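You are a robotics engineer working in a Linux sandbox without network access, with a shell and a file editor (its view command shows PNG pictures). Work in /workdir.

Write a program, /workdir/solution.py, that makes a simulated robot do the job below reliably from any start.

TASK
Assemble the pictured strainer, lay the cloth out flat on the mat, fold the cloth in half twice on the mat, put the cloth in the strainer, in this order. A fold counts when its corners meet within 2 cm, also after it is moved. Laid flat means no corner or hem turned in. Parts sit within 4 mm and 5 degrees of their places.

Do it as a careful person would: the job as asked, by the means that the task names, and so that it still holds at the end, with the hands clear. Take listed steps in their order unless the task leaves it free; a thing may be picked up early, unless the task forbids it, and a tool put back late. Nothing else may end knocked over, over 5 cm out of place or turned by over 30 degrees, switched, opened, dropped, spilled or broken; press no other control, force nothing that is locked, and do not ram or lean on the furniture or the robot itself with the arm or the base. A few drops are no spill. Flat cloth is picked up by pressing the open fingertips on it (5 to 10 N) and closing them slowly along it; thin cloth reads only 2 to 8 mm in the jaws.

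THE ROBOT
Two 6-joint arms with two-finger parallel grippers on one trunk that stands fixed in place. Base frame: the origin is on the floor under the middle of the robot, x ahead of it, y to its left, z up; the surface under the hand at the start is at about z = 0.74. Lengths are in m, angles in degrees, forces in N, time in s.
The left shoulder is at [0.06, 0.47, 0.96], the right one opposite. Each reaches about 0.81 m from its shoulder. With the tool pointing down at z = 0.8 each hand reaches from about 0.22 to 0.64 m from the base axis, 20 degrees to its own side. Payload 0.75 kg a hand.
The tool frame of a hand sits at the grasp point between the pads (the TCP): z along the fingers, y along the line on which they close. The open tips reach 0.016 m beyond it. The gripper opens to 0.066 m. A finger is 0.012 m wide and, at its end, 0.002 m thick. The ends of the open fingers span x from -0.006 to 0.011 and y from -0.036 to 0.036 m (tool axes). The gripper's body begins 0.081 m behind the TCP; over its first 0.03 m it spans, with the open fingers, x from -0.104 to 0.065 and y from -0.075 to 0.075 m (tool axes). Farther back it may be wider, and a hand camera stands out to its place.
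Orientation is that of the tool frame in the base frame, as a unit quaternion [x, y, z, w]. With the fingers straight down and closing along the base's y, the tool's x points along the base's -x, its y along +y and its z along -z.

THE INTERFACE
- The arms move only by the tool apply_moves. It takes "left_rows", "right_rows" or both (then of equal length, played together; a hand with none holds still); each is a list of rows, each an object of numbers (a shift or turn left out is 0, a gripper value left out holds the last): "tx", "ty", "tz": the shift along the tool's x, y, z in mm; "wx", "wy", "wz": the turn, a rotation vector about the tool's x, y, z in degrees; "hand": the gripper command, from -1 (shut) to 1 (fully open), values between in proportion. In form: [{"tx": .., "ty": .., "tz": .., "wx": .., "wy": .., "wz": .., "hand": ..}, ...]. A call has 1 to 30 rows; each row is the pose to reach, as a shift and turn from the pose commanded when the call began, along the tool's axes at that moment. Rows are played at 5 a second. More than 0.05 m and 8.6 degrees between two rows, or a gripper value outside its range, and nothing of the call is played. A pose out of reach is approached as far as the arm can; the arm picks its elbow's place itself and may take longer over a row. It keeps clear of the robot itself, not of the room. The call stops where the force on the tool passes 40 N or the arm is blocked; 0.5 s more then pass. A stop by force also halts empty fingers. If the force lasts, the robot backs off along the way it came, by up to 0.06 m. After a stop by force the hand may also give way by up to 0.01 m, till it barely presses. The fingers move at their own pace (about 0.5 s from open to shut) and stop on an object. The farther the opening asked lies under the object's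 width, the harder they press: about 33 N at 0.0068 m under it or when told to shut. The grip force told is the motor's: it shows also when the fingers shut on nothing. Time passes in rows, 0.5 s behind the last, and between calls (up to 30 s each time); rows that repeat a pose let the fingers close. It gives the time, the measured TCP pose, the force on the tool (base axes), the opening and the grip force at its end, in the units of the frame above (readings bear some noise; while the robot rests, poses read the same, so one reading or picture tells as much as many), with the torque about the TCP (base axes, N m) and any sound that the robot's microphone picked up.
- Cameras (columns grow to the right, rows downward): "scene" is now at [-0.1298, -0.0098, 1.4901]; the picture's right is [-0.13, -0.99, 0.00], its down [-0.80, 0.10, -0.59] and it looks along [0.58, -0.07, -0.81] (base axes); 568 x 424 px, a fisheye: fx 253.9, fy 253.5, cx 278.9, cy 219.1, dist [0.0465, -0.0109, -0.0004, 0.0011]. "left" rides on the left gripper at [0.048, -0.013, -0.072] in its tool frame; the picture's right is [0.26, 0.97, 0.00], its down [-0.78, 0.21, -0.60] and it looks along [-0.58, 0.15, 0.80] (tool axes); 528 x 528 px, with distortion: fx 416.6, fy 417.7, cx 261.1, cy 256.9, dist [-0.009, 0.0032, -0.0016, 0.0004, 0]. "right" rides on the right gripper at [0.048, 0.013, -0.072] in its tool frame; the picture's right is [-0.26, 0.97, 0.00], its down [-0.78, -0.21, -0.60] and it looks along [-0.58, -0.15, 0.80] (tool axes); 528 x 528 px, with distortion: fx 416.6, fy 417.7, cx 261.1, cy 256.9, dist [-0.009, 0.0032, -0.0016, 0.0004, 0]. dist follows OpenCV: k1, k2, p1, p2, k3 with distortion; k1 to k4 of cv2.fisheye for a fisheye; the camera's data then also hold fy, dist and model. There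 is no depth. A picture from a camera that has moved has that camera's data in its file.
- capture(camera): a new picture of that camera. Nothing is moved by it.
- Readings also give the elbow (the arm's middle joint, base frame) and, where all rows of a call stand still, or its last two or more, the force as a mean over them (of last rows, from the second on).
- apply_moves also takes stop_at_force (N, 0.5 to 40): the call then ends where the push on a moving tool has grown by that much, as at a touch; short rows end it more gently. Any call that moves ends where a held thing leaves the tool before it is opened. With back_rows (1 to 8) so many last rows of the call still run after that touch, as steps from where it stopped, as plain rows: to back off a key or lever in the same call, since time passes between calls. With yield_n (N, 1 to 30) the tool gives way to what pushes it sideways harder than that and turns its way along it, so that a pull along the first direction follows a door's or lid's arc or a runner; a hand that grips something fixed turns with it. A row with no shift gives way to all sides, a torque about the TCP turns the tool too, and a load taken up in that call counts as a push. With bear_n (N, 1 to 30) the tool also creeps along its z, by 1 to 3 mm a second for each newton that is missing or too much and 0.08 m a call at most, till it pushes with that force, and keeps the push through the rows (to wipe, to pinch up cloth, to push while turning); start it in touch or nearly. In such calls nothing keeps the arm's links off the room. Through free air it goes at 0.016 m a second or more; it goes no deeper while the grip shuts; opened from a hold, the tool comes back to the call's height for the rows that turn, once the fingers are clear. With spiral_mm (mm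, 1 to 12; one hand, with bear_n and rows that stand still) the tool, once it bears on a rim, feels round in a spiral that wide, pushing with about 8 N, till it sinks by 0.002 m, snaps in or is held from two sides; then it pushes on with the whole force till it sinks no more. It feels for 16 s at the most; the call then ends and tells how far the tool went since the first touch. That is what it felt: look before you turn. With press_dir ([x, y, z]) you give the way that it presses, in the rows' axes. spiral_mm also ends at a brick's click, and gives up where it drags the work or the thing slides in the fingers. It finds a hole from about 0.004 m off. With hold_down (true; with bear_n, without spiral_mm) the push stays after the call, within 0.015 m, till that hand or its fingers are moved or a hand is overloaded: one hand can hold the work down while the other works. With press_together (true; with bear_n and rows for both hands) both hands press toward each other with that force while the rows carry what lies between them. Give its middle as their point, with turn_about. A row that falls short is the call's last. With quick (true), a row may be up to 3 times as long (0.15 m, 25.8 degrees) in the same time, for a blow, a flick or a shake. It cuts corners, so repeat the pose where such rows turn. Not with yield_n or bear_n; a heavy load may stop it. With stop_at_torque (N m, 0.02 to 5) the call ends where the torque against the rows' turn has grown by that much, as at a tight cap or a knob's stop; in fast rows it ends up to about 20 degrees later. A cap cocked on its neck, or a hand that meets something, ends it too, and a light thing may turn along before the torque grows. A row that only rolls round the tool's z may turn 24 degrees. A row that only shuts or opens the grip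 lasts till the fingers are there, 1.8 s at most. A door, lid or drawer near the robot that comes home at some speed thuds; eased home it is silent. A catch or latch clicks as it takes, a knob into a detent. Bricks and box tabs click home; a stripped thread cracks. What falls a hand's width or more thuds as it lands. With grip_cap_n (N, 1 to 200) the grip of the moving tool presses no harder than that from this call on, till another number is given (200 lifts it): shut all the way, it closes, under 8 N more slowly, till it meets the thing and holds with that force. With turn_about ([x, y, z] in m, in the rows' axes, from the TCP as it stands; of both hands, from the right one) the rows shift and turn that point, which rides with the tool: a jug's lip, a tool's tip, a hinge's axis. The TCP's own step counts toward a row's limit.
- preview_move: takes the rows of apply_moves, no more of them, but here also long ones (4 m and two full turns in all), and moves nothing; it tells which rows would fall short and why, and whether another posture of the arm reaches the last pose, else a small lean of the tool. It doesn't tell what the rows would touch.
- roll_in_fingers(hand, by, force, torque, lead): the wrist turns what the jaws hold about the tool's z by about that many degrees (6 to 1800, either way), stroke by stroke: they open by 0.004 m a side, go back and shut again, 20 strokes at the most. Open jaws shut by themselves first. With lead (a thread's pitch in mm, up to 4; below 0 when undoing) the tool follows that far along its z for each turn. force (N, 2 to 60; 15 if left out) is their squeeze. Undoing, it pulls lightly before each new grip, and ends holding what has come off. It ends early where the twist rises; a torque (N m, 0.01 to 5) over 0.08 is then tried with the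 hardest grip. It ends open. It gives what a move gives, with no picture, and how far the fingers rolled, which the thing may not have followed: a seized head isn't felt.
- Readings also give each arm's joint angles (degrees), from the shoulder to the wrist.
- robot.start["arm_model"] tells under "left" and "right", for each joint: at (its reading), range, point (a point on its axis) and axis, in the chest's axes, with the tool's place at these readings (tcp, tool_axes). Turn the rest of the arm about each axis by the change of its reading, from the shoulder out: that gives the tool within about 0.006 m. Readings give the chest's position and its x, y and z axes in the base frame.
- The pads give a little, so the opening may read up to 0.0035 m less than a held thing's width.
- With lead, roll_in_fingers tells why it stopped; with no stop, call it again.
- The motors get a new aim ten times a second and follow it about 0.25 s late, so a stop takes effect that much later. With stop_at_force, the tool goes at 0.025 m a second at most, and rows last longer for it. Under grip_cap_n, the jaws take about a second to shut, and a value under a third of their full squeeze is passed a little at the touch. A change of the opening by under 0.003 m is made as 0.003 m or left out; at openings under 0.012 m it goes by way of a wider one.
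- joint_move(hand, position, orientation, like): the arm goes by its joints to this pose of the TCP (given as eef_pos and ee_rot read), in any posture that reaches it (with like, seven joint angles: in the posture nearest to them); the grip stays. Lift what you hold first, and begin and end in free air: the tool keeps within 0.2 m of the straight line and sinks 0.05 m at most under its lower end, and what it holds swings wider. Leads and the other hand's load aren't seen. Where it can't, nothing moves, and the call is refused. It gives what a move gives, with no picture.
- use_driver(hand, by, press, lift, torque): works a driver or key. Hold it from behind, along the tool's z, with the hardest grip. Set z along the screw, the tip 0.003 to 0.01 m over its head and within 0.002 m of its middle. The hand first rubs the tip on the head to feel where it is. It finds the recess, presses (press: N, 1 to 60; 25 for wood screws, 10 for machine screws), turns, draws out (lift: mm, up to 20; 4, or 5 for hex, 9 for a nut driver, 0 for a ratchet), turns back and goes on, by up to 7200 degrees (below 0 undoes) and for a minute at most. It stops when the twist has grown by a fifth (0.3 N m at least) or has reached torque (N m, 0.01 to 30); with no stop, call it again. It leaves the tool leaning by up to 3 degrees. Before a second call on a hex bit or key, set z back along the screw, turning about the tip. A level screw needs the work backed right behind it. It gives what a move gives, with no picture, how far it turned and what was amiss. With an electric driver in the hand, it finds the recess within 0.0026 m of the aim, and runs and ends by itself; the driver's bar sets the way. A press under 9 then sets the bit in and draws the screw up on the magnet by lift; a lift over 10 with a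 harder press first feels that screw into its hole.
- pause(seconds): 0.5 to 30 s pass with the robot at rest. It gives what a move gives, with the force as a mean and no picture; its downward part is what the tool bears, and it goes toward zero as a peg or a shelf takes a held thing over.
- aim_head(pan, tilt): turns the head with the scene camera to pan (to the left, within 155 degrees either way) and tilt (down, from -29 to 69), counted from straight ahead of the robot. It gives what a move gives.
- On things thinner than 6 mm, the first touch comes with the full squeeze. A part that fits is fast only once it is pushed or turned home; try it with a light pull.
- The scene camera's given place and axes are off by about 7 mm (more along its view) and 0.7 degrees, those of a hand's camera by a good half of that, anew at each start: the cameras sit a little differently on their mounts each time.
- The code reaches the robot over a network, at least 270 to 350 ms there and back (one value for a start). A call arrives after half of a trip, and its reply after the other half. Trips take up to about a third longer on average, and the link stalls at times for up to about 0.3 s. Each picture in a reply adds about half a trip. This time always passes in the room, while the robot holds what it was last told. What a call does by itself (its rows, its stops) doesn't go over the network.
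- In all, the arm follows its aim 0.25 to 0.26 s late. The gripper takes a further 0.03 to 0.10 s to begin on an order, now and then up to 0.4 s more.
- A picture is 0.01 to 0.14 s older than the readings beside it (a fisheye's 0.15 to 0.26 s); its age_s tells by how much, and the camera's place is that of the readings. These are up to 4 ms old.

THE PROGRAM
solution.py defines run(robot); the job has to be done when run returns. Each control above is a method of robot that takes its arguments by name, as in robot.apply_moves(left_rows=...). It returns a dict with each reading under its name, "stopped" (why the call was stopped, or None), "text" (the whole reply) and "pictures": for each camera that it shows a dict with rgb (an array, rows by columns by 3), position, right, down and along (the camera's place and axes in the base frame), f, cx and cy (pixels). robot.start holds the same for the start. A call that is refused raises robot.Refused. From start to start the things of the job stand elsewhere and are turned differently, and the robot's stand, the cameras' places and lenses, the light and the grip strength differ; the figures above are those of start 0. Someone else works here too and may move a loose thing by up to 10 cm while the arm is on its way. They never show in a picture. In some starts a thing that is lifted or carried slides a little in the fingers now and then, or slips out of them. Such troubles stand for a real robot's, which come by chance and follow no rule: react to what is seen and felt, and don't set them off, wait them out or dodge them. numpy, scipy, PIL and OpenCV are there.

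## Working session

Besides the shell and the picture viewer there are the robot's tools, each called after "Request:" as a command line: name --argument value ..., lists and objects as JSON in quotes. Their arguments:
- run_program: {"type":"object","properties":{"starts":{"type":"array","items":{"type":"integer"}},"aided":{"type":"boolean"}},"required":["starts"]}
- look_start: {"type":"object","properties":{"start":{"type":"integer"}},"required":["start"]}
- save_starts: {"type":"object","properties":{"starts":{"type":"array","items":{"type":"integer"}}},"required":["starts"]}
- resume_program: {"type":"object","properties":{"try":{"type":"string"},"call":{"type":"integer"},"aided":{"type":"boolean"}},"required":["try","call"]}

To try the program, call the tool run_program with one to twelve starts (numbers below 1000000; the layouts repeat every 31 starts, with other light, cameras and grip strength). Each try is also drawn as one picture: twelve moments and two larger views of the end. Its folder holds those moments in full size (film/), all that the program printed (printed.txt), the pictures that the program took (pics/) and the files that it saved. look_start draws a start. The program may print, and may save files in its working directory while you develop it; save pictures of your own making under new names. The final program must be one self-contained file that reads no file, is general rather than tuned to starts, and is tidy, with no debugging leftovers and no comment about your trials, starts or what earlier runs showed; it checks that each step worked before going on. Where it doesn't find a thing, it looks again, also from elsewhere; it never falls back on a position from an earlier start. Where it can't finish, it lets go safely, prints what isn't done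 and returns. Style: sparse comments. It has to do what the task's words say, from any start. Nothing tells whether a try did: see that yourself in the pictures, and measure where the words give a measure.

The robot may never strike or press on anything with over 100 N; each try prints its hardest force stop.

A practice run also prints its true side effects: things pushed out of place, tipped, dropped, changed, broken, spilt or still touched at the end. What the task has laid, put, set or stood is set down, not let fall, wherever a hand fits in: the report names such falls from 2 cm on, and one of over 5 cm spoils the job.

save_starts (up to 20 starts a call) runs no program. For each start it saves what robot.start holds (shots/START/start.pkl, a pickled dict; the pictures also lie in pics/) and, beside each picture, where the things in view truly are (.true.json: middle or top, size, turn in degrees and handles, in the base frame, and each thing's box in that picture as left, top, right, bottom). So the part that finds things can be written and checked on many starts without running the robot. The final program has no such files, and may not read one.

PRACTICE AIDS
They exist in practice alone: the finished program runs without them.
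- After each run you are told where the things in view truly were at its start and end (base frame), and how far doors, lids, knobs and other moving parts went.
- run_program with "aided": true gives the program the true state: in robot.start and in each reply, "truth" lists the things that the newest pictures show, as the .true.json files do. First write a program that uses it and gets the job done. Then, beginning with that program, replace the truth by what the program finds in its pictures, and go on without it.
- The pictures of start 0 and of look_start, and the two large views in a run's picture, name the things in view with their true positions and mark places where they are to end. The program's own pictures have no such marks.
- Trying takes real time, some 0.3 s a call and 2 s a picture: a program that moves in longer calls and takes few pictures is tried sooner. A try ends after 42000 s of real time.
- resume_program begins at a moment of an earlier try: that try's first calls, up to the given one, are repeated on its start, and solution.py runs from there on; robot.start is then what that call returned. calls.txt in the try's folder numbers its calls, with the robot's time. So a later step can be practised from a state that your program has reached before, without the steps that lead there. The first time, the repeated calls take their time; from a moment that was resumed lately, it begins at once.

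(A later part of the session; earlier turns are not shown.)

```bash
cd /workdir && for s in 7 8 9 10 11; do echo == $s; sed -n '/FOLD1/,/FOLD2/p' runs/031_start$s/dbg.txt | cut -c1-230 | head -32; done
```

```text
== 7
[171 357s p31] FOLD1 open 0.47 gaps [([11, -5, 0], -33), ([5, -4, -6], 1)] most 258 [[219, 121, -33], [230, 116, -33], [475, 125, 1], [470, 129, 7]]
[171 357s p31] shape True 0.4838 [134. 257. 138. 253.] 0.0047
[171 357s p31] seen off [[-5.0, -1.0, -34.0], [6.0, -6.0, -34.0]] [[-1.0, -6.0, 0.0], [-6.0, -2.0, 6.0]] quad [[224.0, 69.0], [223.0, -65.0], [480.0, -60.0], [476.0, 78.0]]
[171 357s p31] Z before held [11, -5, 0] free [-5, 4, 6] h-f [-248, -8, -37] h-tip [15, -45, -372] f [472, 74, 4] z [1, 7, -33, -33] most 258 [65.5, 65.6]
[171 357s p31] clamp left 25 [0.2229 0.0512 0.745 ] low -0.0051
[171 357s p31] clamp right 10 [ 0.2229 -0.0471  0.745 ] low 0.0071
[173 366s p31] STOPPED stopped in row 13 (right hand): the force on the tool passed its limit at 43 N (the readings are from after the stop) (hand on the robot's body); the commanded pose is now the measured one
[174 368s p31] STOPPED stopped in row 4 (right hand): the force on the tool passed its limit at 40 N (the readings are from after the stop) (hand on the robot's body); the commanded pose is now the measured one
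[174 368s p31] under right [-2.3 -9.9 15.6  1.   1.7 -0.8] [-0.8, -1.4, 3.9]
[174 368s p31] Z under held [11, -5, 0] free [-5, 4, 6] h-f [-248, -8, -37] h-tip [20, -13, -202] f [472, 74, 4] z [1, 7, -33, -33] most 258 [65.5, 65.4]
[177 371s p32] clamped right [ 1.2 -0.7  1.9  0.2 -0.3 -0.1] [-0.6, -2.4, 1.7]
[177 371s p32] Z clamped held [11, -4, 2] free [-5, 4, 6] h-f [-242, -9, -42] h-tip [22, -15, -207] f [468, 73, 4] z [1, 7, -37, -39] most 253 [65.5, 0.0]
[179 373s p33] opened open 0.47 gaps [] most 253 [[221, 119, -39], [232, 115, -37], [471, 124, 1], [466, 128, 7]]
[185 382s p35] FOLD2 open 0.47 gaps [] most 253 [[221, 119, -39], [232, 115, -37], [471, 124, 1], [466, 128, 7]]
== 8
[125 271s p20] FOLD1 open 0.5 gaps [([-3, -3, -2], 1), ([21, -2, -16], -31)] most 272 [[232, 108, -31], [211, 110, -15], [483, 106, 3], [480, 103, 1]]
[125 271s p20] shape True 0.5127 [138. 261. 137. 273.] 0.0096
[125 271s p20] seen off [[20.0, -4.0, -32.0], [-1.0, -2.0, -16.0]] [[-4.0, -5.0, 0.0], [-2.0, -2.0, 2.0]] quad [[212.0, 64.0], [221.0, -74.0], [482.0, -77.0], [485.0, 60.0]]
[125 271s p20] Z before held [-21, 2, 16] free [3, 3, 2] h-f [-260, 4, -25] h-tip [15, -73, -264] f [482, 56, 2] z [1, 3, -15, -31] most 272 [65.9, 65.9]
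[125 271s p20] clamp left 10 [0.2228 0.0454 0.745 ] low 0.0071
[125 271s p20] clamp right 35 [ 0.2228 -0.0564  0.745 ] low -0.0153
[127 278s p20] STOPPED right hand out of reach, approached as far as the arm can: row 7 (row 7: the arm would meet the robot's body; short by 0.004 m and 0.0 degrees)
[128 279s p20] STOPPED right hand out of reach, approached as far as the arm can: row 1 (row 1: the arm would meet the robot's body; short by 0.007 m and 0.0 degrees)
[128 279s p20] under right [  0.  -39.5  83.8  -0.1   0.1  -0.1] [-1.2, -1.5, 1.1]
[128 279s p20] Z under held [-21, 2, 16] free [3, 3, 2] h-f [-260, 4, -25] h-tip [7, -13, -189] f [482, 56, 2] z [1, 3, -15, -31] most 272 [65.9, 65.9]
[129 279s p21] FAILED operands could not be broadcast together with remapped shapes [original->remapped]: (5,)  and requested shape (6,) Traceback (most recent call last):
  File "solution.py", line 2622, in run
    cloth_trials(robot, rig, mat, sieve, which(robot), LIMIT)
    ~~~~~~~~~~~~^^^^^^^^^^^^^^^^^^^^^^^^^^^^^^^^^^^^^^^^^^^^^
  File "solution.py", line 2593, in cloth_trials
    done = attempt(work.fold_again)
  File "solution.py", line 2562, in attempt
    done = step(sight, *a)
  File "solution.py", line 2482, in fold_again
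    if not all(self.clamp(arm, *jobs[arm][:2]) for arm in rig.arms[::-1]):
           ~~~^^^^^^^^^^^^^^^^^^^^^^^^^^^^^^^^^^^^^^^^^^^^^^^^^^^^^^^^^^^
  File "solution.py", line 2482, in <genexpr>
    if not all(self.clamp(arm, *jobs[arm][:2]) for arm in rig.arms[::-1]):
               ~~~~~~~~~~^^^^^^^^^^^^^^^^^^^^^
  File "solution.py", line 2441, in clamp
    rig.play(paths, {arm: openings[4:]})
    ~~~~~~~~^^^^^^^^^^^^^^^^^^^^^^^^^^^^
  File "solution.py", line 594, in play
    grips[arm] = np.broadcast_to(widths[arm], count)
                 ~~~~~~~~~~~~~~~^^^^^^^^^^^^^^^^^^^^
    return _broadcast_to(array, shape, subok=subok, readonly=True)
== 9
[149 330s p26] FOLD1 open 0.49 gaps [([-2, -1, -2], 7), ([5, -4, -11], -24)] most 273 [[496, 50, 9], [224, 58, -13], [229, 54, -24], [494, 49, 7]]
[149 330s p26] shape True 0.5083 [140. 259. 132. 280.] 0.0103
[149 330s p26] seen off [[10.0, -5.0, -25.0], [5.0, -1.0, -14.0]] [[-5.0, -1.0, 6.0], [-3.0, -0.0, 8.0]] quad [[219.0, 64.0], [236.0, -75.0], [495.0, -76.0], [499.0, 56.0]]
[149 330s p26] Z before held [-5, 4, 11] free [2, 1, 2] h-f [-269, 6, -26] h-tip [0, -35, -376] f [495, 55, 8] z [7, 9, -13, -24] most 273 [66.0, 65.7]
[149 330s p26] clamp left 10 [0.2335 0.0456 0.745 ] low 0.0071
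[149 330s p26] clamp right 10 [ 0.2335 -0.0569  0.745 ] low 0.0071
[151 339s p26] STOPPED stopped in row 13 (right hand): the force on the tool passed its limit at 40 N (the readings are from after the stop) (hand on the robot's body); the commanded pose is now the measured one
[152 341s p26] STOPPED stopped in row 4 (right hand): the force on the tool passed its limit at 41 N (the readings are from after the stop) (hand on the robot's body); the commanded pose is now the measured one
[152 341s p26] under right [ -1.6 -13.3  14.3   0.6   1.5  -1.5] [-0.3, -0.3, 1.5]
[152 341s p26] Z under held [-5, 4, 11] free [2, 1, 2] h-f [-269, 6, -26] h-tip [1, -11, -187] f [495, 55, 8] z [7, 9, -13, -24] most 273 [66.0, 65.4]
[155 344s p27] clamped right [ 0.4 -1.9  1.2 -0.  -0.4  0. ] [-1.2, -1.7, 2.1]
[155 344s p27] Z clamped held [-5, 4, 11] free [2, 1, 2] h-f [-269, 6, -26] h-tip [1, -11, -187] f [495, 55, 8] z [7, 9, -13, -24] most 273 [66.0, 0.0]
[157 346s p28] opened open 0.49 gaps [] most 273 [[496, 50, 9], [224, 58, -13], [229, 54, -24], [494, 49, 7]]
[165 356s p32] FOLD2 open 0.49 gaps [] most 273 [[496, 50, 9], [224, 58, -13], [229, 54, -24], [494, 49, 7]]
== 10
[134 280s p18] FOLD1 open 0.5 gaps [([-5, -2, -11], 1), ([7, -4, -23], -34)] most 269 [[481, 119, 12], [212, 118, -11], [219, 114, -34], [476, 117, 1]]
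[134 280s p18] shape True 0.5053 [139. 260. 135. 274.] 0.009
[134 280s p18] seen off [[3.0, -7.0, -35.0], [-4.0, -3.0, -12.0]] [[-14.0, -1.0, 0.0], [-9.0, 1.0, 11.0]] quad [[216.0, 68.0], [224.0, -70.0], [484.0, -69.0], [490.0, 66.0]]
[134 280s p18] Z before held [-7, 4, 23] free [5, 2, 11] h-f [-263, -2, -29] h-tip [5, -46, -374] f [478, 66, 6] z [1, 12, -11, -34] most 269 [66.1, 66.1]
[134 280s p18] clamp left 10 [0.2258 0.0503 0.745 ] low 0.0071
[134 280s p18] clamp right 10 [ 0.2258 -0.0518  0.745 ] low 0.0071
[136 289s p18] STOPPED stopped in row 13 (right hand): the force on the tool passed its limit at 44 N (the readings are from after the stop) (hand on the robot's body); the commanded pose is now the measured one
[137 291s p18] STOPPED stopped in row 4 (right hand): the force on the tool passed its limit at 40 N (the readings are from after the stop); the commanded pose is now the measured one
[137 291s p18] under right [ -2.1 -10.4  16.    1.    1.6  -1.1] [0.2, 0.9, 1.0]
[137 291s p18] Z under held [-7, 4, 23] free [5, 2, 11] h-f [-263, -2, -29] h-tip [-3, -13, -191] f [478, 66, 6] z [1, 12, -11, -34] most 269 [66.1, 65.8]
[140 294s p19] clamped right [ 2.3 -1.2  1.8  0.2 -0.5 -0.2] [-1.6, -3.3, 1.3]
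[140 294s p19] Z clamped held [-7, 3, 21] free [5, 1, 11] h-f [-260, 2, -30] h-tip [0, -9, -192] f [478, 66, 6] z [1, 12, -13, -34] most 267 [66.1, 0.0]
[142 296s p20] opened open 0.48 gaps [] most 268 [[481, 118, 12], [214, 122, -11], [220, 119, -33], [476, 117, 1]]
[151 308s p24] FOLD2 open 0.48 gaps [] most 268 [[481, 118, 12], [214, 122, -11], [219, 119, -32], [476, 117, 1]]
== 11
[202 457s p27] FOLD1 open 0.49 gaps [([4, -3, -3], 1), ([2, -9, 2], -21)] most 269 [[480, 62, 1], [214, 54, -21], [212, 63, -23], [476, 65, 4]]
[202 457s p27] shape True 0.4941 [133. 257. 142. 256.] 0.0094
[202 457s p27] seen off [[-16.0, 2.0, -24.0], [-14.0, -7.0, -22.0]] [[-4.0, -7.0, 0.0], [-8.0, -4.0, 3.0]] quad [[228.0, 114.0], [227.0, -19.0], [484.0, -20.0], [484.0, 123.0]]
[202 457s p27] Z before held [2, -9, 2] free [-4, 3, 3] h-f [-265, -5, -24] h-tip [-25, 5, -301] f [478, 117, 2] z [1, 4, -21, -23] most 269 [65.9, 65.5]
[202 457s p27] TROUBLE the strip does not overhang
[205 460s p29] FOLD2 open 0.49 gaps [] most 269 [[480, 62, 1], [214, 54, -21], [212, 63, -23], [476, 65, 4]]
```

```bash
cd /workdir && ls -d runs/02[3-9]* | sed 's/_start.*//' | uniq -c | tr '\n' ' '; cat exp/two.py | head -70; for s in runs/026_start*; do echo == $s; sed -n '/FOLD1/,/FOLD2/p' $s/dbg.txt | grep -E "FOLD1|pinched|gathered|lifted|laid|opened|FOLD2|VARIANT" | cut -c1-200; done
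```

```text
     10 runs/023      10 runs/024      10 runs/025      10 runs/026      10 runs/027       1 runs/028       1 runs/029 

def probe(work, tag, arm):
    dbg_cloth(tag, work, DBG['pairs']); dbg(dbg_widths(work), [mm(tips(a.tool()) - [0, 0, MAT_TOP]) for a in work.rig.arms])
    work.rig.look(arm)


def fold_again(self, sight):
    rig, style = self.rig, VARIANT['two']
    quad = sight.quad()
    hem, crease = (quad[0] + quad[1]) / 2, (quad[2] + quad[3]) / 2
    across = unit(crease - hem)
    far, near = rig.arms[::self.side]
    closing = heading(across) + 90
    self.folded = at([0.39, self.middle[1] + 0.02 if self.side > 0 else 0.0], MAT_TOP)
    pinches = {far: Pinch(crease - across * 0.017, closing, 0.06 if style == 'A' else 0.04),
               near: Pinch(hem + across * (0.009 if style == 'A' else 0.014), closing, 0.066, edge=1, gap=0.026, lean=42)}
    self.tilt[near] = 42
    try:
        hold = dict(A=(0.03, 0.033), B=(0.02, 0.053), D=(0.02, 0.02))[style]
        extra = hold[1] - hold[0]
        swing = wrap(90 - heading(pinches[rig.left].spot - pinches[rig.right].spot))
        path = self.over_edge(self.folded + AWAY * (SIDE / 4 - hold[0]) + UP * 0.009, SIDE / 2 - hold[0], 0.075)
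        if style == 'D':
            cost, poses = self.choose(pinches)
        else:
            middle = np.mean([pinch.spot for pinch in pinches.values()], 0)
            lifts = [middle + UP * (0.025 + extra), *np.linspace(at(middle, path[0][2]), path[0], 4)]
            shares = np.array([0, 0, 1 / 3, 2 / 3] + [1] * len(path))
            routes = {arm: [p + spin(swing * s) @ (pinch.spot - middle) for p, s in zip(lifts + path[1:], shares)] for arm, pinch in pinches.items()}
            routes[near] = [p - UP * extra for p in routes[near][:-1]] + [routes[near][-1] - AWAY * extra]
            turns = dict.fromkeys(pinches, swing * shares)
            cost, poses = self.choose(pinches, routes, turns)
        dbg('two', style, cost)
        if poses is None:
            raise Failed('no plan')
        DBG['pairs'] = dbg_pairs(self, (hem + crease) / 2, closing)
        dbg_cloth('before', self, DBG['pairs'])
        if not self.pinch(pinches, poses, tries=1):
            return False
        probe(self, 'pass1', near)
        push, risen = {near: -PRESS * UP}, 0

        def close(begin, end, rise):
            shares = np.linspace(0, 1, 4)[1:]
            T = far.tool(far.goal)
            low = shifted(poses[far], UP * rise)
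            rig.play({near: [near.goal] * 3, far: [far.reach(nudged(T, difference(low, T) * s), far.goal, 0) for s in shares]},
                     {near: begin + (end - begin) * shares}, push)

        if style == 'A':
            close(0.026, 0, 0)
        elif style == 'B':
            rig.move(near, shifted(poses[near], UP * 0.006))
            rig.grip([near], 0.066)
            rig.move(near, shifted(poses[near], -UP * 0.001), step=0.004)
            rig.play({near: [near.goal] * 2}, None, {near: np.outer([0.5, 1], -PRESS * UP)})
            close(0.066, 0.026, 0.02)
            probe(self, 'pass2', near)
            close(0.026, 0, 0.033)
        else:
            close(0.026, 0.014, 0.006)
            probe(self, 'seeded', near)
            rig.move(near, shifted(poses[near], UP * 0.006), width=0.022)
            self.carry({far: [tips(poses[far]) + UP * 0.03]}, step=0.012)
            probe(self, 'raised', near)
            rig.move(near, shifted(poses[near], UP * 0.02 - across * 0.03), shifted(poses[near], UP * 0.13 - across * 0.03), width=0.04)
            rig.holding.remove(near)
            self.tilt[near] = 0
            rig.park(near)
== runs/026_start0
[162 340s p26] FOLD1 open 0.51 gaps [([-1, -4, -1], 3), ([2, -5, -1], 1)] most 276 [[364, -130, 1], [362, -125, 2], [365, 146, 4], [364, 142, 3]]
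[169 356s p26] pinched [('right', 0.0034, array([0. , 2.5, 1.7])), ('left', 0.0239, array([-0.2,  1.6,  4.9]))] [40, 66]
[177 365s p28] gathered open 0.4 gaps [([6, -177, -2], 1), ([3, -156, 0], 2)] most 177 [[349, -84, 1], [346, -69, 2], [343, 93, 3], [343, 87, 2]]
[182 374s p30] lifted open 0.07 gaps [([-18, -3, -5], 17), ([-6, 15, 23], 39)] most 28 [[298, 107, 17], [301, 120, 39], [316, 110, 22], [307, 105, 16]]
[184 381s p31] laid open 0.24 gaps [([-9, -9, 4], 5), ([18, 15, -1], 1)] most 32 [[301, 98, 5], [324, 120, 1], [310, 107, 1], [306, 105, 2]]
[186 383s p32] opened open 0.27 gaps [([-10, -10, 4], 5), ([21, 20, -1], 1)] most 38 [[298, 97, 5], [325, 124, 1], [308, 107, 1], [304, 104, 2]]
[191 392s p34] FOLD2 open 0.29 gaps [([-11, -7, 4], 5), ([27, 17, -1], 1)] most 40 [[321, 117, 5], [355, 139, 1], [332, 124, 1], [328, 122, 2]]
== runs/026_start10
[117 243s p16] FOLD1 open 0.52 gaps [([-2, -2, -1], 5), ([0, -4, -3], 5)] most 275 [[362, 151, 6], [360, 149, 5], [358, -124, 5], [358, -120, 8]]
[124 258s p16] pinched [('right', 0.0024, array([0.3, 1.1, 2.4])), ('left', 0.0262, array([-0.8, -0.1,  3.9]))] [40, 66]
[136 280s p20] lifted open 0.14 gaps [([-21, -11, 0], 27), ([-38, -1, 1], 55)] most 66 [[318, 87, 54], [304, 48, 27], [283, 37, 27], [280, 86, 55]]
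[138 287s p21] laid open 0.27 gaps [([-4, -8, 9], 10), ([5, 35, 0], 1)] most 94 [[313, 87, 1], [286, 43, 1], [282, 35, 10], [318, 122, 1]]
[139 289s p21] opened open 0.28 gaps [([-4, -8, 9], 10), ([6, 35, 0], 1)] most 94 [[311, 87, 1], [284, 43, 1], [280, 35, 10], [317, 122, 1]]
[143 297s p23] FOLD2 open 0.28 gaps [([-4, -8, 9], 10), ([6, 35, 0], 1)] most 94 [[311, 87, 1], [284, 43, 1], [280, 35, 10], [317, 122, 1]]
== runs/026_start11
[172 354s p29] FOLD1 open 0.52 gaps [([-1, 6, -2], 6), ([2, 8, -2], 1)] most 281 [[355, 125, 1], [358, -150, 6], [359, -156, 8], [353, 117, 3]]
[180 379s p29] pinched [('left', 0.0038, array([3.1, 1. , 3.6])), ('right', 0.0256, array([-1.3, -0.3,  4.4]))] [60, 66]
[182 381s p30] gathered open 0.42 gaps [([-13, -234, 7], 8), ([-8, -216, 2], 5)] most 234 [[372, 109, 1], [358, -119, 5], [359, -125, 8], [366, 97, 3]]
[187 391s p32] lifted open 0.07 gaps [([25, -5, 13], 23), ([19, 2, -6], 21)] most 28 [[285, -25, 10], [301, -32, 21], [310, -30, 23], [282, -34, 27]]
[189 397s p33] laid open 0.23 gaps [([14, -6, -7], 1), ([-2, 1, -8], 1)] most 16 [[302, -28, 8], [314, -33, 1], [316, -34, 1], [316, -34, 9]]
[191 399s p34] opened open 0.26 gaps [([13, -6, -7], 1), ([-1, 2, -8], 1)] most 15 [[305, -31, 8], [317, -35, 1], [318, -37, 1], [318, -37, 9]]
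[196 408s p36] FOLD2 open 0.27 gaps [([12, -4, -8], 1), ([-8, 5, -8], 2)] most 19 [[312, -36, 9], [322, -38, 2], [324, -40, 1], [330, -43, 10]]
== runs/026_start2
== runs/026_start3
[230 492s p33] FOLD1 open 0.5 gaps [([2, -7, -3], 6), ([1, -8, -10], 1)] most 279 [[369, -130, 6], [369, 141, 1], [368, 149, 11], [367, -123, 9]]
[237 508s p33] pinched [('right', 0.0019, array([-0.1, -0. ,  3.6])), ('left', 0.0265, array([1.5, 1.5, 4.2]))] [40, 66]
[250 533s p37] lifted open 0.14 gaps [([-19, -30, -30], 21), ([-25, 38, 26], 53)] most 61 [[296, 27, 21], [317, 40, 27], [315, 56, 51], [292, 79, 53]]
[252 540s p38] laid open 0.26 gaps [([-34, -37, 5], 6), ([25, 58, -6], 1)] most 78 [[283, 37, 6], [296, 47, 7], [317, 74, 1], [321, 104, 1]]
[253 542s p38] opened open 0.27 gaps [([-33, -37, 4], 5), ([24, 58, -6], 1)] most 77 [[283, 37, 5], [296, 47, 7], [316, 74, 1], [320, 104, 1]]
[257 549s p40] FOLD2 open 0.27 gaps [([-31, -38, 4], 5), ([22, 59, -4], 2)] most 77 [[287, 33, 5], [299, 44, 6], [318, 70, 1], [321, 102, 2]]
== runs/026_start4
[153 328s p20] FOLD1 open 0.52 gaps [([0, -5, -2], 1), ([0, 2, -2], 1)] most 279 [[354, 135, 3], [356, -137, 3], [356, -142, 1], [354, 137, 1]]
[160 342s p20] pinched [('left', 0.0036, array([-1.3,  0.5,  1.4])), ('right', 0.026, array([-0.8, -0.1,  3.5]))] [40, 66]
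[168 351s p22] gathered open 0.39 gaps [([1, -170, 0], 1), ([3, -162, 1], 3)] most 170 [[331, 78, 2], [334, -84, 3], [333, -87, 1], [332, 83, 1]]
[173 360s p24] lifted open 0.08 gaps [([3, -2, 1], 15), ([15, 12, -7], 22)] most 22 [[290, -49, 29], [305, -37, 22], [296, -35, 15], [293, -33, 14]]
[175 367s p25] laid open 0.24 gaps [([1, 3, -1], 3), ([-8, 17, 1], 2)] most 20 [[316, -51, 1], [308, -34, 2], [304, -34, 3], [303, -37, 4]]
[177 369s p26] opened open 0.26 gaps [([1, 3, -1], 3), ([-4, 14, -1], 1)] most 15 [[316, -52, 2], [312, -38, 1], [308, -39, 3], [307, -42, 4]]
[182 378s p28] FOLD2 open 0.28 gaps [([0, 2, -1], 4), ([-7, 12, 0], 2)] most 15 [[343, -65, 2], [336, -53, 2], [332, -55, 4], [332, -57, 5]]
== runs/026_start6
== runs/026_start7
[166 354s p29] FOLD1 open 0.53 gaps [([-2, -5, -12], 3), ([-2, -6, -3], 1)] most 279 [[356, -127, 3], [354, 146, 1], [356, 152, 4], [358, -122, 15]]
[174 370s p29] pinched [('right', 0.0039, array([0.4, 1.4, 4.8])), ('left', 0.0263, array([-2.5, -1.6,  4.2]))] [40, 66]
[182 379s p31] gathered open 0.4 gaps [([12, -192, 0], 4), ([12, -175, 13], 14)] most 192 [[348, -91, 4], [337, 95, 1], [336, 101, 4], [349, -80, 14]]
[187 389s p33] lifted open 0.08 gaps [([-35, -16, -14], 5), ([-23, -6, 3], 23)] most 50 [[277, 96, 5], [285, 112, 20], [312, 112, 19], [262, 106, 23]]
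[189 396s p34] laid open 0.23 gaps [([-20, -19, 5], 7), ([-5, -6, 7], 19)] most 28 [[291, 93, 7], [310, 108, 12], [311, 112, 2], [305, 102, 19]]
[191 398s p35] opened open 0.26 gaps [([-20, -19, 4], 7), ([-2, -6, 7], 19)] most 27 [[291, 95, 7], [309, 110, 12], [311, 114, 3], [307, 104, 19]]
[196 407s p37] FOLD2 open 0.27 gaps [([-23, -15, 5], 8), ([-4, -5, 6], 19)] most 27 [[316, 117, 8], [337, 128, 13], [339, 132, 3], [333, 123, 19]]
== runs/026_start8
[124 257s p20] FOLD1 open 0.51 gaps [([-1, 3, -5], 1), ([10, -4, -6], 12)] most 271 [[355, -125, 1], [356, -128, 6], [355, 143, 18], [365, 139, 12]]
[131 276s p20] pinched [('right', 0.0043, array([-3.5, -0.1,  1.6])), ('left', 0.0246, array([-3.6, -1. ,  3.2]))] [60, 66]
[133 279s p21] gathered open 0.43 gaps [([-13, -228, -13], 4), ([-34, -225, -11], 1)] most 232 [[350, -95, 1], [354, -101, 4], [366, 127, 17], [383, 130, 12]]
[138 289s p23] lifted open 0.07 gaps [([-11, 0, 12], 28), ([-9, 21, 24], 25)] most 39 [[293, 102, 25], [285, 105, 28], [296, 104, 16], [302, 80, 1]]
[140 295s p24] laid open 0.25 gaps [([7, -2, 9], 10), ([25, 18, -7], 3)] most 32 [[315, 100, 3], [315, 102, 10], [308, 104, 1], [290, 82, 10]]
[142 298s p25] opened open 0.27 gaps [([6, -2, 9], 10), ([25, 17, -7], 3)] most 31 [[319, 103, 3], [318, 106, 10], [312, 108, 1], [294, 86, 10]]
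[147 307s p27] FOLD2 open 0.28 gaps [([21, -3, 11], 12), ([29, 14, -7], 3)] most 43 [[324, 99, 3], [334, 105, 12], [313, 108, 1], [295, 86, 10]]
== runs/026_start9
[222 493s p32] FOLD1 open 0.5 gaps [([-3, -2, -6], 1), ([-6, -9, -1], 2)] most 280 [[366, -116, 2], [370, 162, 1], [373, 164, 7], [372, -107, 3]]
[230 510s p32] pinched [('left', 0.0039, array([ 0.3, -1.8,  2.7])), ('right', 0.0258, array([ 0.1, -0. ,  4.4]))] [40, 66]
[238 519s p34] gathered open 0.39 gaps [([-9, -180, 1], 2), ([-2, -175, -3], 3)] most 183 [[349, -66, 2], [358, 114, 1], [359, 117, 6], [357, -58, 3]]
[243 528s p36] lifted open 0.07 gaps [([18, 15, -12], 4), ([26, 8, 5], 26)] most 40 [[316, -24, 4], [298, -40, 16], [282, -40, 21], [308, -31, 26]]
[245 534s p37] laid open 0.24 gaps [([-12, 17, -8], 1), ([10, 6, -5], 8)] most 26 [[293, -25, 1], [305, -42, 9], [305, -44, 13], [315, -37, 8]]
[247 536s p38] opened open 0.26 gaps [([-13, 17, -8], 1), ([8, 6, -5], 8)] most 25 [[297, -28, 1], [310, -44, 9], [310, -45, 13], [318, -39, 8]]
[252 545s p40] FOLD2 open 0.27 gaps [([-17, 17, -8], 1), ([5, 8, -4], 8)] most 27 [[311, -39, 1], [328, -56, 9], [329, -57, 12], [334, -49, 8]]
```

```bash
cd /workdir && stat -c '%y' solution.py runs/031_start1/dbg.txt runs/031_start4/film.png; which gcc g++ cc clang tcc rustc go 2>/dev/null; python3 -c "import numba" 2>&1; python3 -c "import numpy,scipy;print(numpy.__version__,scipy.__version__)"; pip list 2>/dev/null | head -40
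```

```text
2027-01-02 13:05:18.012840181 +0000
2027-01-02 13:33:11.772430973 +0000
1970-01-01 00:00:00.000000000 +0000
Traceback (most recent call last):
  File "<string>", line 1, in <module>
    import numba
ModuleNotFoundError: No module named 'numba'
2.3.5 1.16.1
```

```bash
cd /workdir && sed -n '1,200p' exp/zed.py | sed -n '/def fold_again/,/def stow/p'; grep -n "def variant" -A4 exp/e10.py; for s in runs/027_start*; do echo == $s; grep -E "VARIANT" $s/dbg.txt | head -1 | sed 's/.*way/way/' | cut -c1-200; sed -n '/FOLD1/,/FOLD2/p' $s/dbg.txt | grep -E "pinched|Z |FOLD2" | sed 's/h-tip/t/' | cut -c1-175; done
```

```text
def fold_again(self, sight):
    rig, V = self.rig, VARIANT
    quad = sight.rectangle()[0] if V['zcorners'] else sight.quad()
    hem, crease, last_hem, last_crease = quad[[1, 2, 0, 3] if self.side > 0 else [0, 3, 1, 2]]
    inward, across = unit(last_hem + last_crease - hem - crease), unit(crease - hem)
    near, far = rig.arms[::self.side]
    opening = V['zopen']
    depth = opening - V['zout']
    pinches = {arm: Pinch(spot + inward * (depth - opening / 2 * (not V['zslide'])), heading(inward), opening, slide=opening / 2 * V['zslide'], scoop=V['zscoop'], creep=0.004)
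               for arm, spot in ((near, hem + across * 0.019), (far, crease - across * 0.021))}
    length = norm(last_hem - hem) - depth
    free = np.array([self.middle[0] - MAT_HALF + 0.022, max(0.0, self.middle[1] - 0.085), MAT_TOP])
    self.folded = free + AWAY * SIDE / 4
    drag = self.over_edge(free + AWAY * (length - 0.004) + UP * 0.022, length, length - 0.045)
    rise = SIDE / 2 - depth
    place = free + AWAY * (depth + V['zbias'])
    arc = [free + AWAY * (SIDE / 2 + x) + UP * z for x, z in ((0.04, 0.065), (-0.005, rise + V['zapex']), (-0.045, 0.068))] + [place + UP * 0.025, place + UP * V['zlow']]
    path = drag + arc
    middle = np.mean([pinch.spot for pinch in pinches.values()], 0)
    swing = wrap(90 - heading(pinches[rig.left].spot - pinches[rig.right].spot))
    lifts = [middle + inward * 0.02 + UP * 0.04, *np.linspace(at(middle + inward * 0.06, 0.93), path[0], 4)]
    shares = np.array([0, 0, 1 / 3, 2 / 3] + [1] * len(path))
    routes = {arm: [p + spin(swing * s) @ (pinch.spot - middle) for p, s in zip(lifts + path[1:], shares)] for arm, pinch in pinches.items()}
    turns = dict.fromkeys(pinches, swing * shares)
    cost, poses = self.choose(pinches, routes, turns)
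    dbg('zed', cost, length, [(arm.name, p.spot[:2]) for arm, p in pinches.items()])
    if poses is None:
        raise Failed('no plan')
    if truth('cloth'):
        c = true_corners(self.mat)
        DBG['zed'] = [sorted(dbg_ids(self, p, 2), key=lambda i: c[i, 2]) for p in (hem, last_hem)] + [near]
        DBG['pairs'] = []
        dbg('seen off', mm(c[DBG['zed'][0]] - hem).round().tolist(), mm(c[DBG['zed'][1]] - last_hem).round().tolist())
    zlog(self, 'before')
    if not self.pinch(pinches, poses, tries=2):
        return False
    zlog(self, 'gathered'); rig.look(near)
    if not (self.carry(part(routes, 0, 2), step=0.02) and self.carry(part(routes, 2, 5), part(turns, 2, 5), step=0.02)):
        return False
    rig.rest(0.5)
    zlog(self, 'hung'); rig.look()
    if not self.carry(part(routes, 5, 9), step=0.018):
        return False
    zlog(self, 'dragged'); rig.look()
    if not self.carry(part(routes, 9, 11), step=0.012):
        return False
    zlog(self, 'apex')
    if not self.carry(part(routes, 11, 13), step=0.012):
        return False
    rig.settle(rig.arms, 0.002, 1, 2)
    zlog(self, 'over')
    self.carry(part(routes, 13), step=0.008)
    zlog(self, 'laid'); rig.look(near)
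    dbg('leans', [mm(np.r_[0, 0, 0, np.radians(upright(arm.tool())[0])])[3:5] for arm in rig.arms], mm(tips(near.tool()) - routes[near][-1]))
    self.release(-AWAY * V['zway'], opening=V['zrelease'])
    zlog(self, 'released')
    return True


def stow(self, sight, place, corner):
72:def variant(k):
73-    return dict(zopen=(0.044, 0.036)[k // 2 % 2], zslide=k % 3 > 0, zlow=(0.011, 0.017)[k % 2], margin=0.0)
74-
75-
76-def run(robot):
== runs/027_start0
way': 1, 'zrelease': 0.046}
[177 395s p23] Z before held [0, -7, 2] free [5, -9, 14] h-f [-6, 269, -3] t [32, 189, -284] f-tip [38, -80, -281] f [321, -206, 8] most 277 [65.8, 66.0]
[185 417s p23] pinched [('right', 0.0062, array([1.3, 0.8, 3.5])), ('left', 0.0031, array([-1.5, -1.7,  2.2]))] [44, 44]
[185 417s p23] Z gathered held [0, 3, 8] free [5, -9, 13] h-f [-2, 235, 2] t [-12, 3, 4] f-tip [-10, -232, 2] f [324, -181, 8] most 241 [3.1, 6.2]
[189 426s p24] Z hung held [-2, -3, 0] free [17, -4, 1] h-f [2, -26, 246] t [0, -12, 0] f-tip [-2, 14, -247] f [303, -34, 32] most 248 [2.9, 3.6]
[192 436s p25] Z dragged held [-1, -3, 0] free [-2, -13, -13] h-f [228, -20, 18] t [0, -12, -1] f-tip [-229, 7, -18] f [316, -39, 8] most 231 [2.9, 3.4]
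[194 440s p26] Z apex held [-2, -3, 0] free [-2, -13, -13] h-f [120, -21, 84] t [0, -12, -1] f-tip [-120, 9, -84] f [316, -39, 8] most 152 [2.9, 3.4]
[195 443s p26] Z over held [-1, -3, 1] free [-2, -13, -13] h-f [28, -21, 18] t [1, -12, -1] f-tip [-28, 9, -19] f [315, -39, 8] most 41 [2.9, 3.4]
[196 444s p26] Z laid held [-1, -3, 1] free [-2, -13, -13] h-f [26, -19, 4] t [1, -12, -1] f-tip [-26, 7, -5] f [317, -41, 8] most 36 [2.9, 3.6]
[199 448s p27] Z released held [1, -3, 2] free [0, -11, -10] h-f [10, -22, 2] t [6, 9, -117] f-tip [-4, 31, -119] f [315, -42, 6] most 31 [45.8, 45.8]
[205 459s p29] FOLD2 open 0.26 gaps [] most 31 [[315, 1, 1], [326, -17, 9], [325, -14, 7], [315, 12, 11]]
== runs/027_start1
way': 1, 'zrelease': 0.046}
[189 432s p26] Z before held [2, -5, 12] free [0, -5, 2] h-f [6, -270, 5] t [4, -157, -286] f-tip [-2, 113, -291] f [312, 233, 2] most 275 [65.9, 65.9]
[198 450s p26] pinched [('left', 0.0026, array([-3. , -0.4,  3.6])), ('right', 0.0085, array([-0.2, -0.3,  2.2]))] [44, 44]
[198 450s p26] Z gathered held [0, 1, 26] free [0, -4, 2] h-f [17, -224, 11] t [-5, -1, 6] f-tip [-21, 223, -5] f [309, 221, 2] most 227 [2.6, 8.5]
[202 460s p27] Z hung held [-5, -9, 26] free [5, -12, 3] h-f [-3, -12, 258] t [-2, 2, 7] f-tip [1, 14, -251] f [303, 76, 22] most 273 [2.6, 2.6]
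[205 469s p28] Z dragged held [2, -9, 26] free [2, -1, -2] h-f [233, -20, 30] t [0, 3, 7] f-tip [-233, 23, -23] f [304, 89, 3] most 240 [2.6, 2.6]
[207 473s p29] Z apex held [-1, -8, 27] free [2, -1, -1] h-f [126, -25, 97] t [-1, 3, 7] f-tip [-127, 27, -90] f [304, 89, 4] most 170 [2.6, 2.6]
[210 478s p29] Z over held [2, -8, 27] free [2, -2, -2] h-f [36, -24, 30] t [0, 2, 8] f-tip [-35, 26, -21] f [304, 89, 3] most 63 [2.6, 2.6]
[211 480s p29] Z laid held [0, -8, 27] free [2, -2, -1] h-f [35, -24, 22] t [0, 2, 8] f-tip [-36, 26, -14] f [304, 89, 4] most 57 [2.6, 2.6]
[214 484s p30] Z released held [-11, -2, 20] free [2, -1, -2] h-f [22, -18, 10] t [11, -15, -110] f-tip [-12, 4, -120] f [304, 89, 4] most 34 [46.2, 45.9]
[219 491s p32] FOLD2 open 0.29 gaps [] most 34 [[304, -11, 5], [306, -12, 3], [322, -31, 24], [332, -29, 4]]
== runs/027_start10
way': 1, 'zrelease': 0.046}
== runs/027_start11
way': 1, 'zrelease': 0.046}
== runs/027_start3
way': 1, 'zrelease': 0.046}
[126 269s p14] Z before held [2, -2, 1] free [0, -2, 15] h-f [5, 269, -9] t [52, 151, -284] f-tip [48, -118, -275] f [318, -206, 12] most 271 [65.3, 65.5]
[134 290s p14] pinched [('right', 0.0075, array([1. , 2.2, 3.9])), ('left', 0.0083, array([-1. , -0.2,  0.8]))] [36, 36]
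[143 302s p16] FOLD2 open 0.5 gaps [] most 263 [[324, 120, 1], [310, -140, 6], [311, -142, 20], [322, 120, 3]]
== runs/027_start4
way': 1, 'zrelease': 0.046}
[149 343s p18] Z before held [2, 7, 13] free [1, 5, 4] h-f [3, -275, 2] t [40, -192, -276] f-tip [37, 83, -277] f [305, 208, 6] most 281 [65.9, 65.8]
[158 360s p18] pinched [('left', 0.0081, array([-1.4, -0.8,  2.8])), ('right', 0.0069, array([ 0.5, -1.7,  0.6]))] [44, 44]
[158 360s p18] Z gathered held [4, 6, 23] free [0, 4, 5] h-f [8, -238, 11] t [-13, 0, 12] f-tip [-21, 238, 1] f [301, 205, 6] most 243 [8.1, 6.9]
[162 370s p19] Z hung held [-2, -6, 21] free [17, 16, 14] h-f [-4, 17, 270] t [-2, 12, 13] f-tip [2, -5, -257] f [297, 43, 20] most 287 [2.4, 3.8]
[165 379s p20] Z dragged held [2, -5, 21] free [13, 34, 2] h-f [242, 15, 36] t [0, 13, 12] f-tip [-242, -2, -24] f [294, 46, 2] most 255 [2.4, 3.8]
[167 383s p21] Z apex held [2, -5, 22] free [13, 34, 2] h-f [134, 15, 103] t [0, 13, 12] f-tip [-133, -2, -91] f [294, 46, 2] most 184 [2.4, 3.8]
[170 388s p21] Z over held [2, -5, 21] free [13, 34, 2] h-f [40, 15, 34] t [0, 14, 12] f-tip [-39, -2, -22] f [294, 46, 2] most 72 [2.4, 3.8]
[171 389s p21] Z laid held [2, -5, 22] free [12, 35, 0] h-f [44, 14, 23] t [0, 14, 13] f-tip [-44, 0, -10] f [290, 49, 1] most 67 [2.4, 3.8]
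[174 393s p22] Z released held [3, -1, 16] free [12, 34, 0] h-f [16, 13, 11] t [-7, -6, -111] f-tip [-22, -20, -122] f [289, 50, 1] most 42 [45.8, 45.9]
[179 400s p24] FOLD2 open 0.28 gaps [] most 42 [[295, 21, 1], [306, 17, 20], [303, 18, 4], [282, -13, 1]]
== runs/027_start5
way': 1, 'zrelease': 0.046}
[187 457s p22] Z before held [-4, -11, 0] free [-1, -6, 12] h-f [3, 272, -2] t [30, 192, -288] f-tip [26, -80, -286] f [313, -212, 7] most 281 [65.9, 65.9]
[196 476s p22] pinched [('right', 0.0029, array([-1.5,  3.3,  3.8])), ('left', 0.009, array([ 0.6, -0.8,  1. ]))] [44, 44]
[196 476s p22] Z gathered held [-1, -2, 25] free [0, -6, 11] h-f [15, 236, 7] t [-12, 2, 7] f-tip [-27, -234, 0] f [303, -202, 6] most 240 [9.0, 2.9]
[200 486s p23] Z hung held [-2, 5, 24] free [24, -14, 3] h-f [4, -8, 258] t [-1, -10, 9] f-tip [-4, -3, -250] f [296, -53, 32] most 272 [3.8, 2.9]
[203 496s p24] Z dragged held [-3, 4, 24] free [6, -18, -5] h-f [229, 6, 20] t [-1, -10, 8] f-tip [-229, -16, -12] f [318, -68, 12] most 233 [3.8, 2.9]
[205 501s p25] Z apex held [-2, 4, 25] free [6, -18, -5] h-f [116, 6, 90] t [-1, -11, 8] f-tip [-117, -16, -82] f [318, -68, 12] most 154 [3.8, 2.9]
[207 505s p25] Z over held [-3, 5, 24] free [7, -18, -6] h-f [23, 8, 22] t [0, -10, 8] f-tip [-23, -18, -14] f [317, -71, 11] most 45 [3.8, 2.9]
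[208 506s p25] Z laid held [-2, 4, 25] free [6, -16, -5] h-f [23, 9, 15] t [0, -10, 8] f-tip [-23, -19, -7] f [318, -71, 12] most 40 [3.8, 2.9]
[211 511s p26] Z released held [-19, 3, 13] free [6, -14, -3] h-f [10, 6, 7] t [20, 4, -108] f-tip [11, -3, -115] f [318, -72, 10] most 23 [45.8, 45.8]
[216 517s p28] FOLD2 open 0.27 gaps [] most 23 [[321, -23, 8], [315, -8, 11], [337, -11, 10], [318, -8, 23]]
== runs/027_start7
way': 1, 'zrelease': 0.046}
[147 331s p21] Z before held [1, 6, 1] free [4, 4, 12] h-f [3, 273, -4] t [39, 192, -285] f-tip [36, -81, -281] f [307, -212, 7] most 278 [66.0, 65.9]
[155 347s p21] pinched [('right', 0.0021, array([ 1.9, -1.2,  3.6])), ('left', 0.0033, array([ 0.7,  1.3, -0.1]))] [36, 36]
[155 347s p21] Z gathered held [5, -9, -7] free [5, 5, 12] h-f [7, 245, -2] t [-16, 6, 0] f-tip [-23, -239, 1] f [304, -207, 7] most 252 [3.3, 2.1]
[159 357s p22] Z hung held [59, -124, 43] free [-3, -21, 16] h-f [-38, 30, 232] t [-31, 49, -25] f-tip [7, 18, -257] f [301, -29, 26] most 264 [3.2, 2.0]
[162 366s p23] Z dragged held [66, -145, 3] free [13, -30, 0] h-f [212, 32, 16] t [-34, 60, -6] f-tip [-246, 28, -21] f [294, -21, 2] most 258 [3.2, 2.0]
[164 370s p24] Z apex held [24, -134, 65] free [13, -31, 1] h-f [118, 24, 62] t [-13, 54, -37] f-tip [-131, 29, -99] f [295, -20, 2] most 176 [3.2, 2.0]
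[165 373s p24] Z over held [-55, -142, 9] free [14, -31, 0] h-f [56, 30, 16] t [26, 58, -8] f-tip [-31, 27, -23] f [295, -20, 2] most 152 [3.2, 2.0]
[166 375s p24] Z laid held [-55, -142, -1] free [14, -31, 0] h-f [56, 30, 12] t [26, 58, -3] f-tip [-30, 28, -14] f [295, -20, 2] most 152 [3.2, 2.0]
[169 379s p25] Z released held [-78, -140, -13] free [14, -32, 0] h-f [46, 32, 6] t [50, 79, -118] f-tip [4, 47, -124] f [295, -21, 1] most 160 [46.2, 45.9]
[178 393s p29] FOLD2 open 0.28 gaps [] most 160 [[288, 48, 1], [302, 16, 1], [302, -6, 1], [380, 134, 14]]
== runs/027_start8
way': 1, 'zrelease': 0.046}
[135 297s p22] Z before held [-1, 4, 2] free [1, 4, 2] h-f [0, 274, 2] t [10, 137, -288] f-tip [10, -137, -290] f [306, -210, 2] most 278 [65.9, 65.9]
[144 316s p22] pinched [('right', 0.0073, array([-2.3,  2.5,  3. ])), ('left', 0.0078, array([ 0. , -2.3,  1.1]))] [44, 44]
[144 316s p22] Z gathered held [-2, 0, 2] free [1, 4, 3] h-f [4, 241, -2] t [-15, 4, -5] f-tip [-19, -237, -3] f [302, -206, 2] most 243 [7.8, 7.3]
[148 325s p23] Z hung held [23, -109, 62] free [1, -27, 17] h-f [-27, 33, 224] t [-13, 39, -33] f-tip [14, 6, -256] f [308, -43, 14] most 265 [3.8, 2.2]
[151 335s p24] Z dragged held [70, -90, 11] free [20, -35, 1] h-f [208, 20, 15] t [-36, 29, -7] f-tip [-244, 9, -22] f [282, -39, 2] most 257 [3.8, 2.2]
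[153 339s p25] Z apex held [18, -88, 70] free [20, -35, 1] h-f [136, 17, 54] t [-10, 28, -36] f-tip [-147, 11, -90] f [282, -39, 2] most 184 [3.8, 2.2]
[154 342s p25] Z over held [-44, -79, 20] free [20, -35, 1] h-f [73, 13, 12] t [21, 24, -10] f-tip [-52, 11, -22] f [282, -39, 2] most 110 [3.8, 2.2]
[155 343s p25] Z laid held [-44, -81, 9] free [21, -35, 0] h-f [70, 14, 6] t [20, 24, -5] f-tip [-50, 10, -11] f [284, -39, 2] most 109 [3.8, 2.2]
[158 348s p26] Z released held [-56, -83, -1] free [22, -35, 1] h-f [65, 13, 1] t [37, 43, -120] f-tip [-28, 30, -121] f [284, -39, 2] most 110 [46.2, 45.6]
[163 359s p28] FOLD2 open 0.28 gaps [] most 110 [[273, 27, 1], [295, -8, 2], [321, -20, 2], [377, 63, 3]]
== runs/027_start9
way': 1, 'zrelease': 0.046}
[161 379s p21] Z before held [-2, -10, 5] free [7, 2, 10] h-f [-142, -233, -2] t [52, -213, -216] f-tip [194, 20, -214] f [437, 176, 6] most 280 [66.0, 65.7]
[168 400s p21] pinched [('left', 0.003, array([ 0.7, -1.7,  4.1])), ('right', 0.0087, array([-1.8, -1.3, -0.6]))] [44, 44]
[168 400s p21] Z gathered held [3, -3, -20] free [8, 2, 10] h-f [-120, -214, 10] t [-6, 5, 10] f-tip [114, 218, 0] f [429, 158, 6] most 248 [3.0, 8.7]
[172 408s p22] Z hung held [3, -2, -20] free [19, 7, 0] h-f [-6, -3, 261] t [-2, 9, 9] f-tip [4, 12, -252] f [308, 58, 35] most 271 [3.0, 3.9]
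[175 417s p23] Z dragged held [1, -3, -19] free [-3, 4, -12] h-f [231, -8, 28] t [0, 7, 10] f-tip [-231, 16, -19] f [321, 62, 7] most 236 [3.0, 4.2]
[177 421s p24] Z apex held [1, -2, -20] free [-3, 5, -12] h-f [115, -7, 96] t [0, 7, 10] f-tip [-115, 15, -86] f [322, 62, 7] most 161 [3.0, 4.2]
[180 427s p24] Z over held [1, -2, -19] free [-2, 5, -9] h-f [23, -8, 30] t [0, 7, 10] f-tip [-23, 15, -20] f [322, 62, 6] most 50 [3.0, 4.2]
[181 428s p24] Z laid held [1, -2, -19] free [-3, 5, -11] h-f [22, -8, 23] t [0, 8, 10] f-tip [-22, 16, -13] f [322, 62, 6] most 45 [3.0, 4.2]
[184 432s p25] Z released held [4, -19, -8] free [0, 4, -6] h-f [7, -7, 17] t [8, -14, -103] f-tip [1, -7, -120] f [321, 63, 4] most 26 [45.9, 46.2]
[189 439s p27] FOLD2 open 0.25 gaps [] most 26 [[330, 41, 17], [321, 56, 7], [321, 60, 1], [326, 60, 25]]
```

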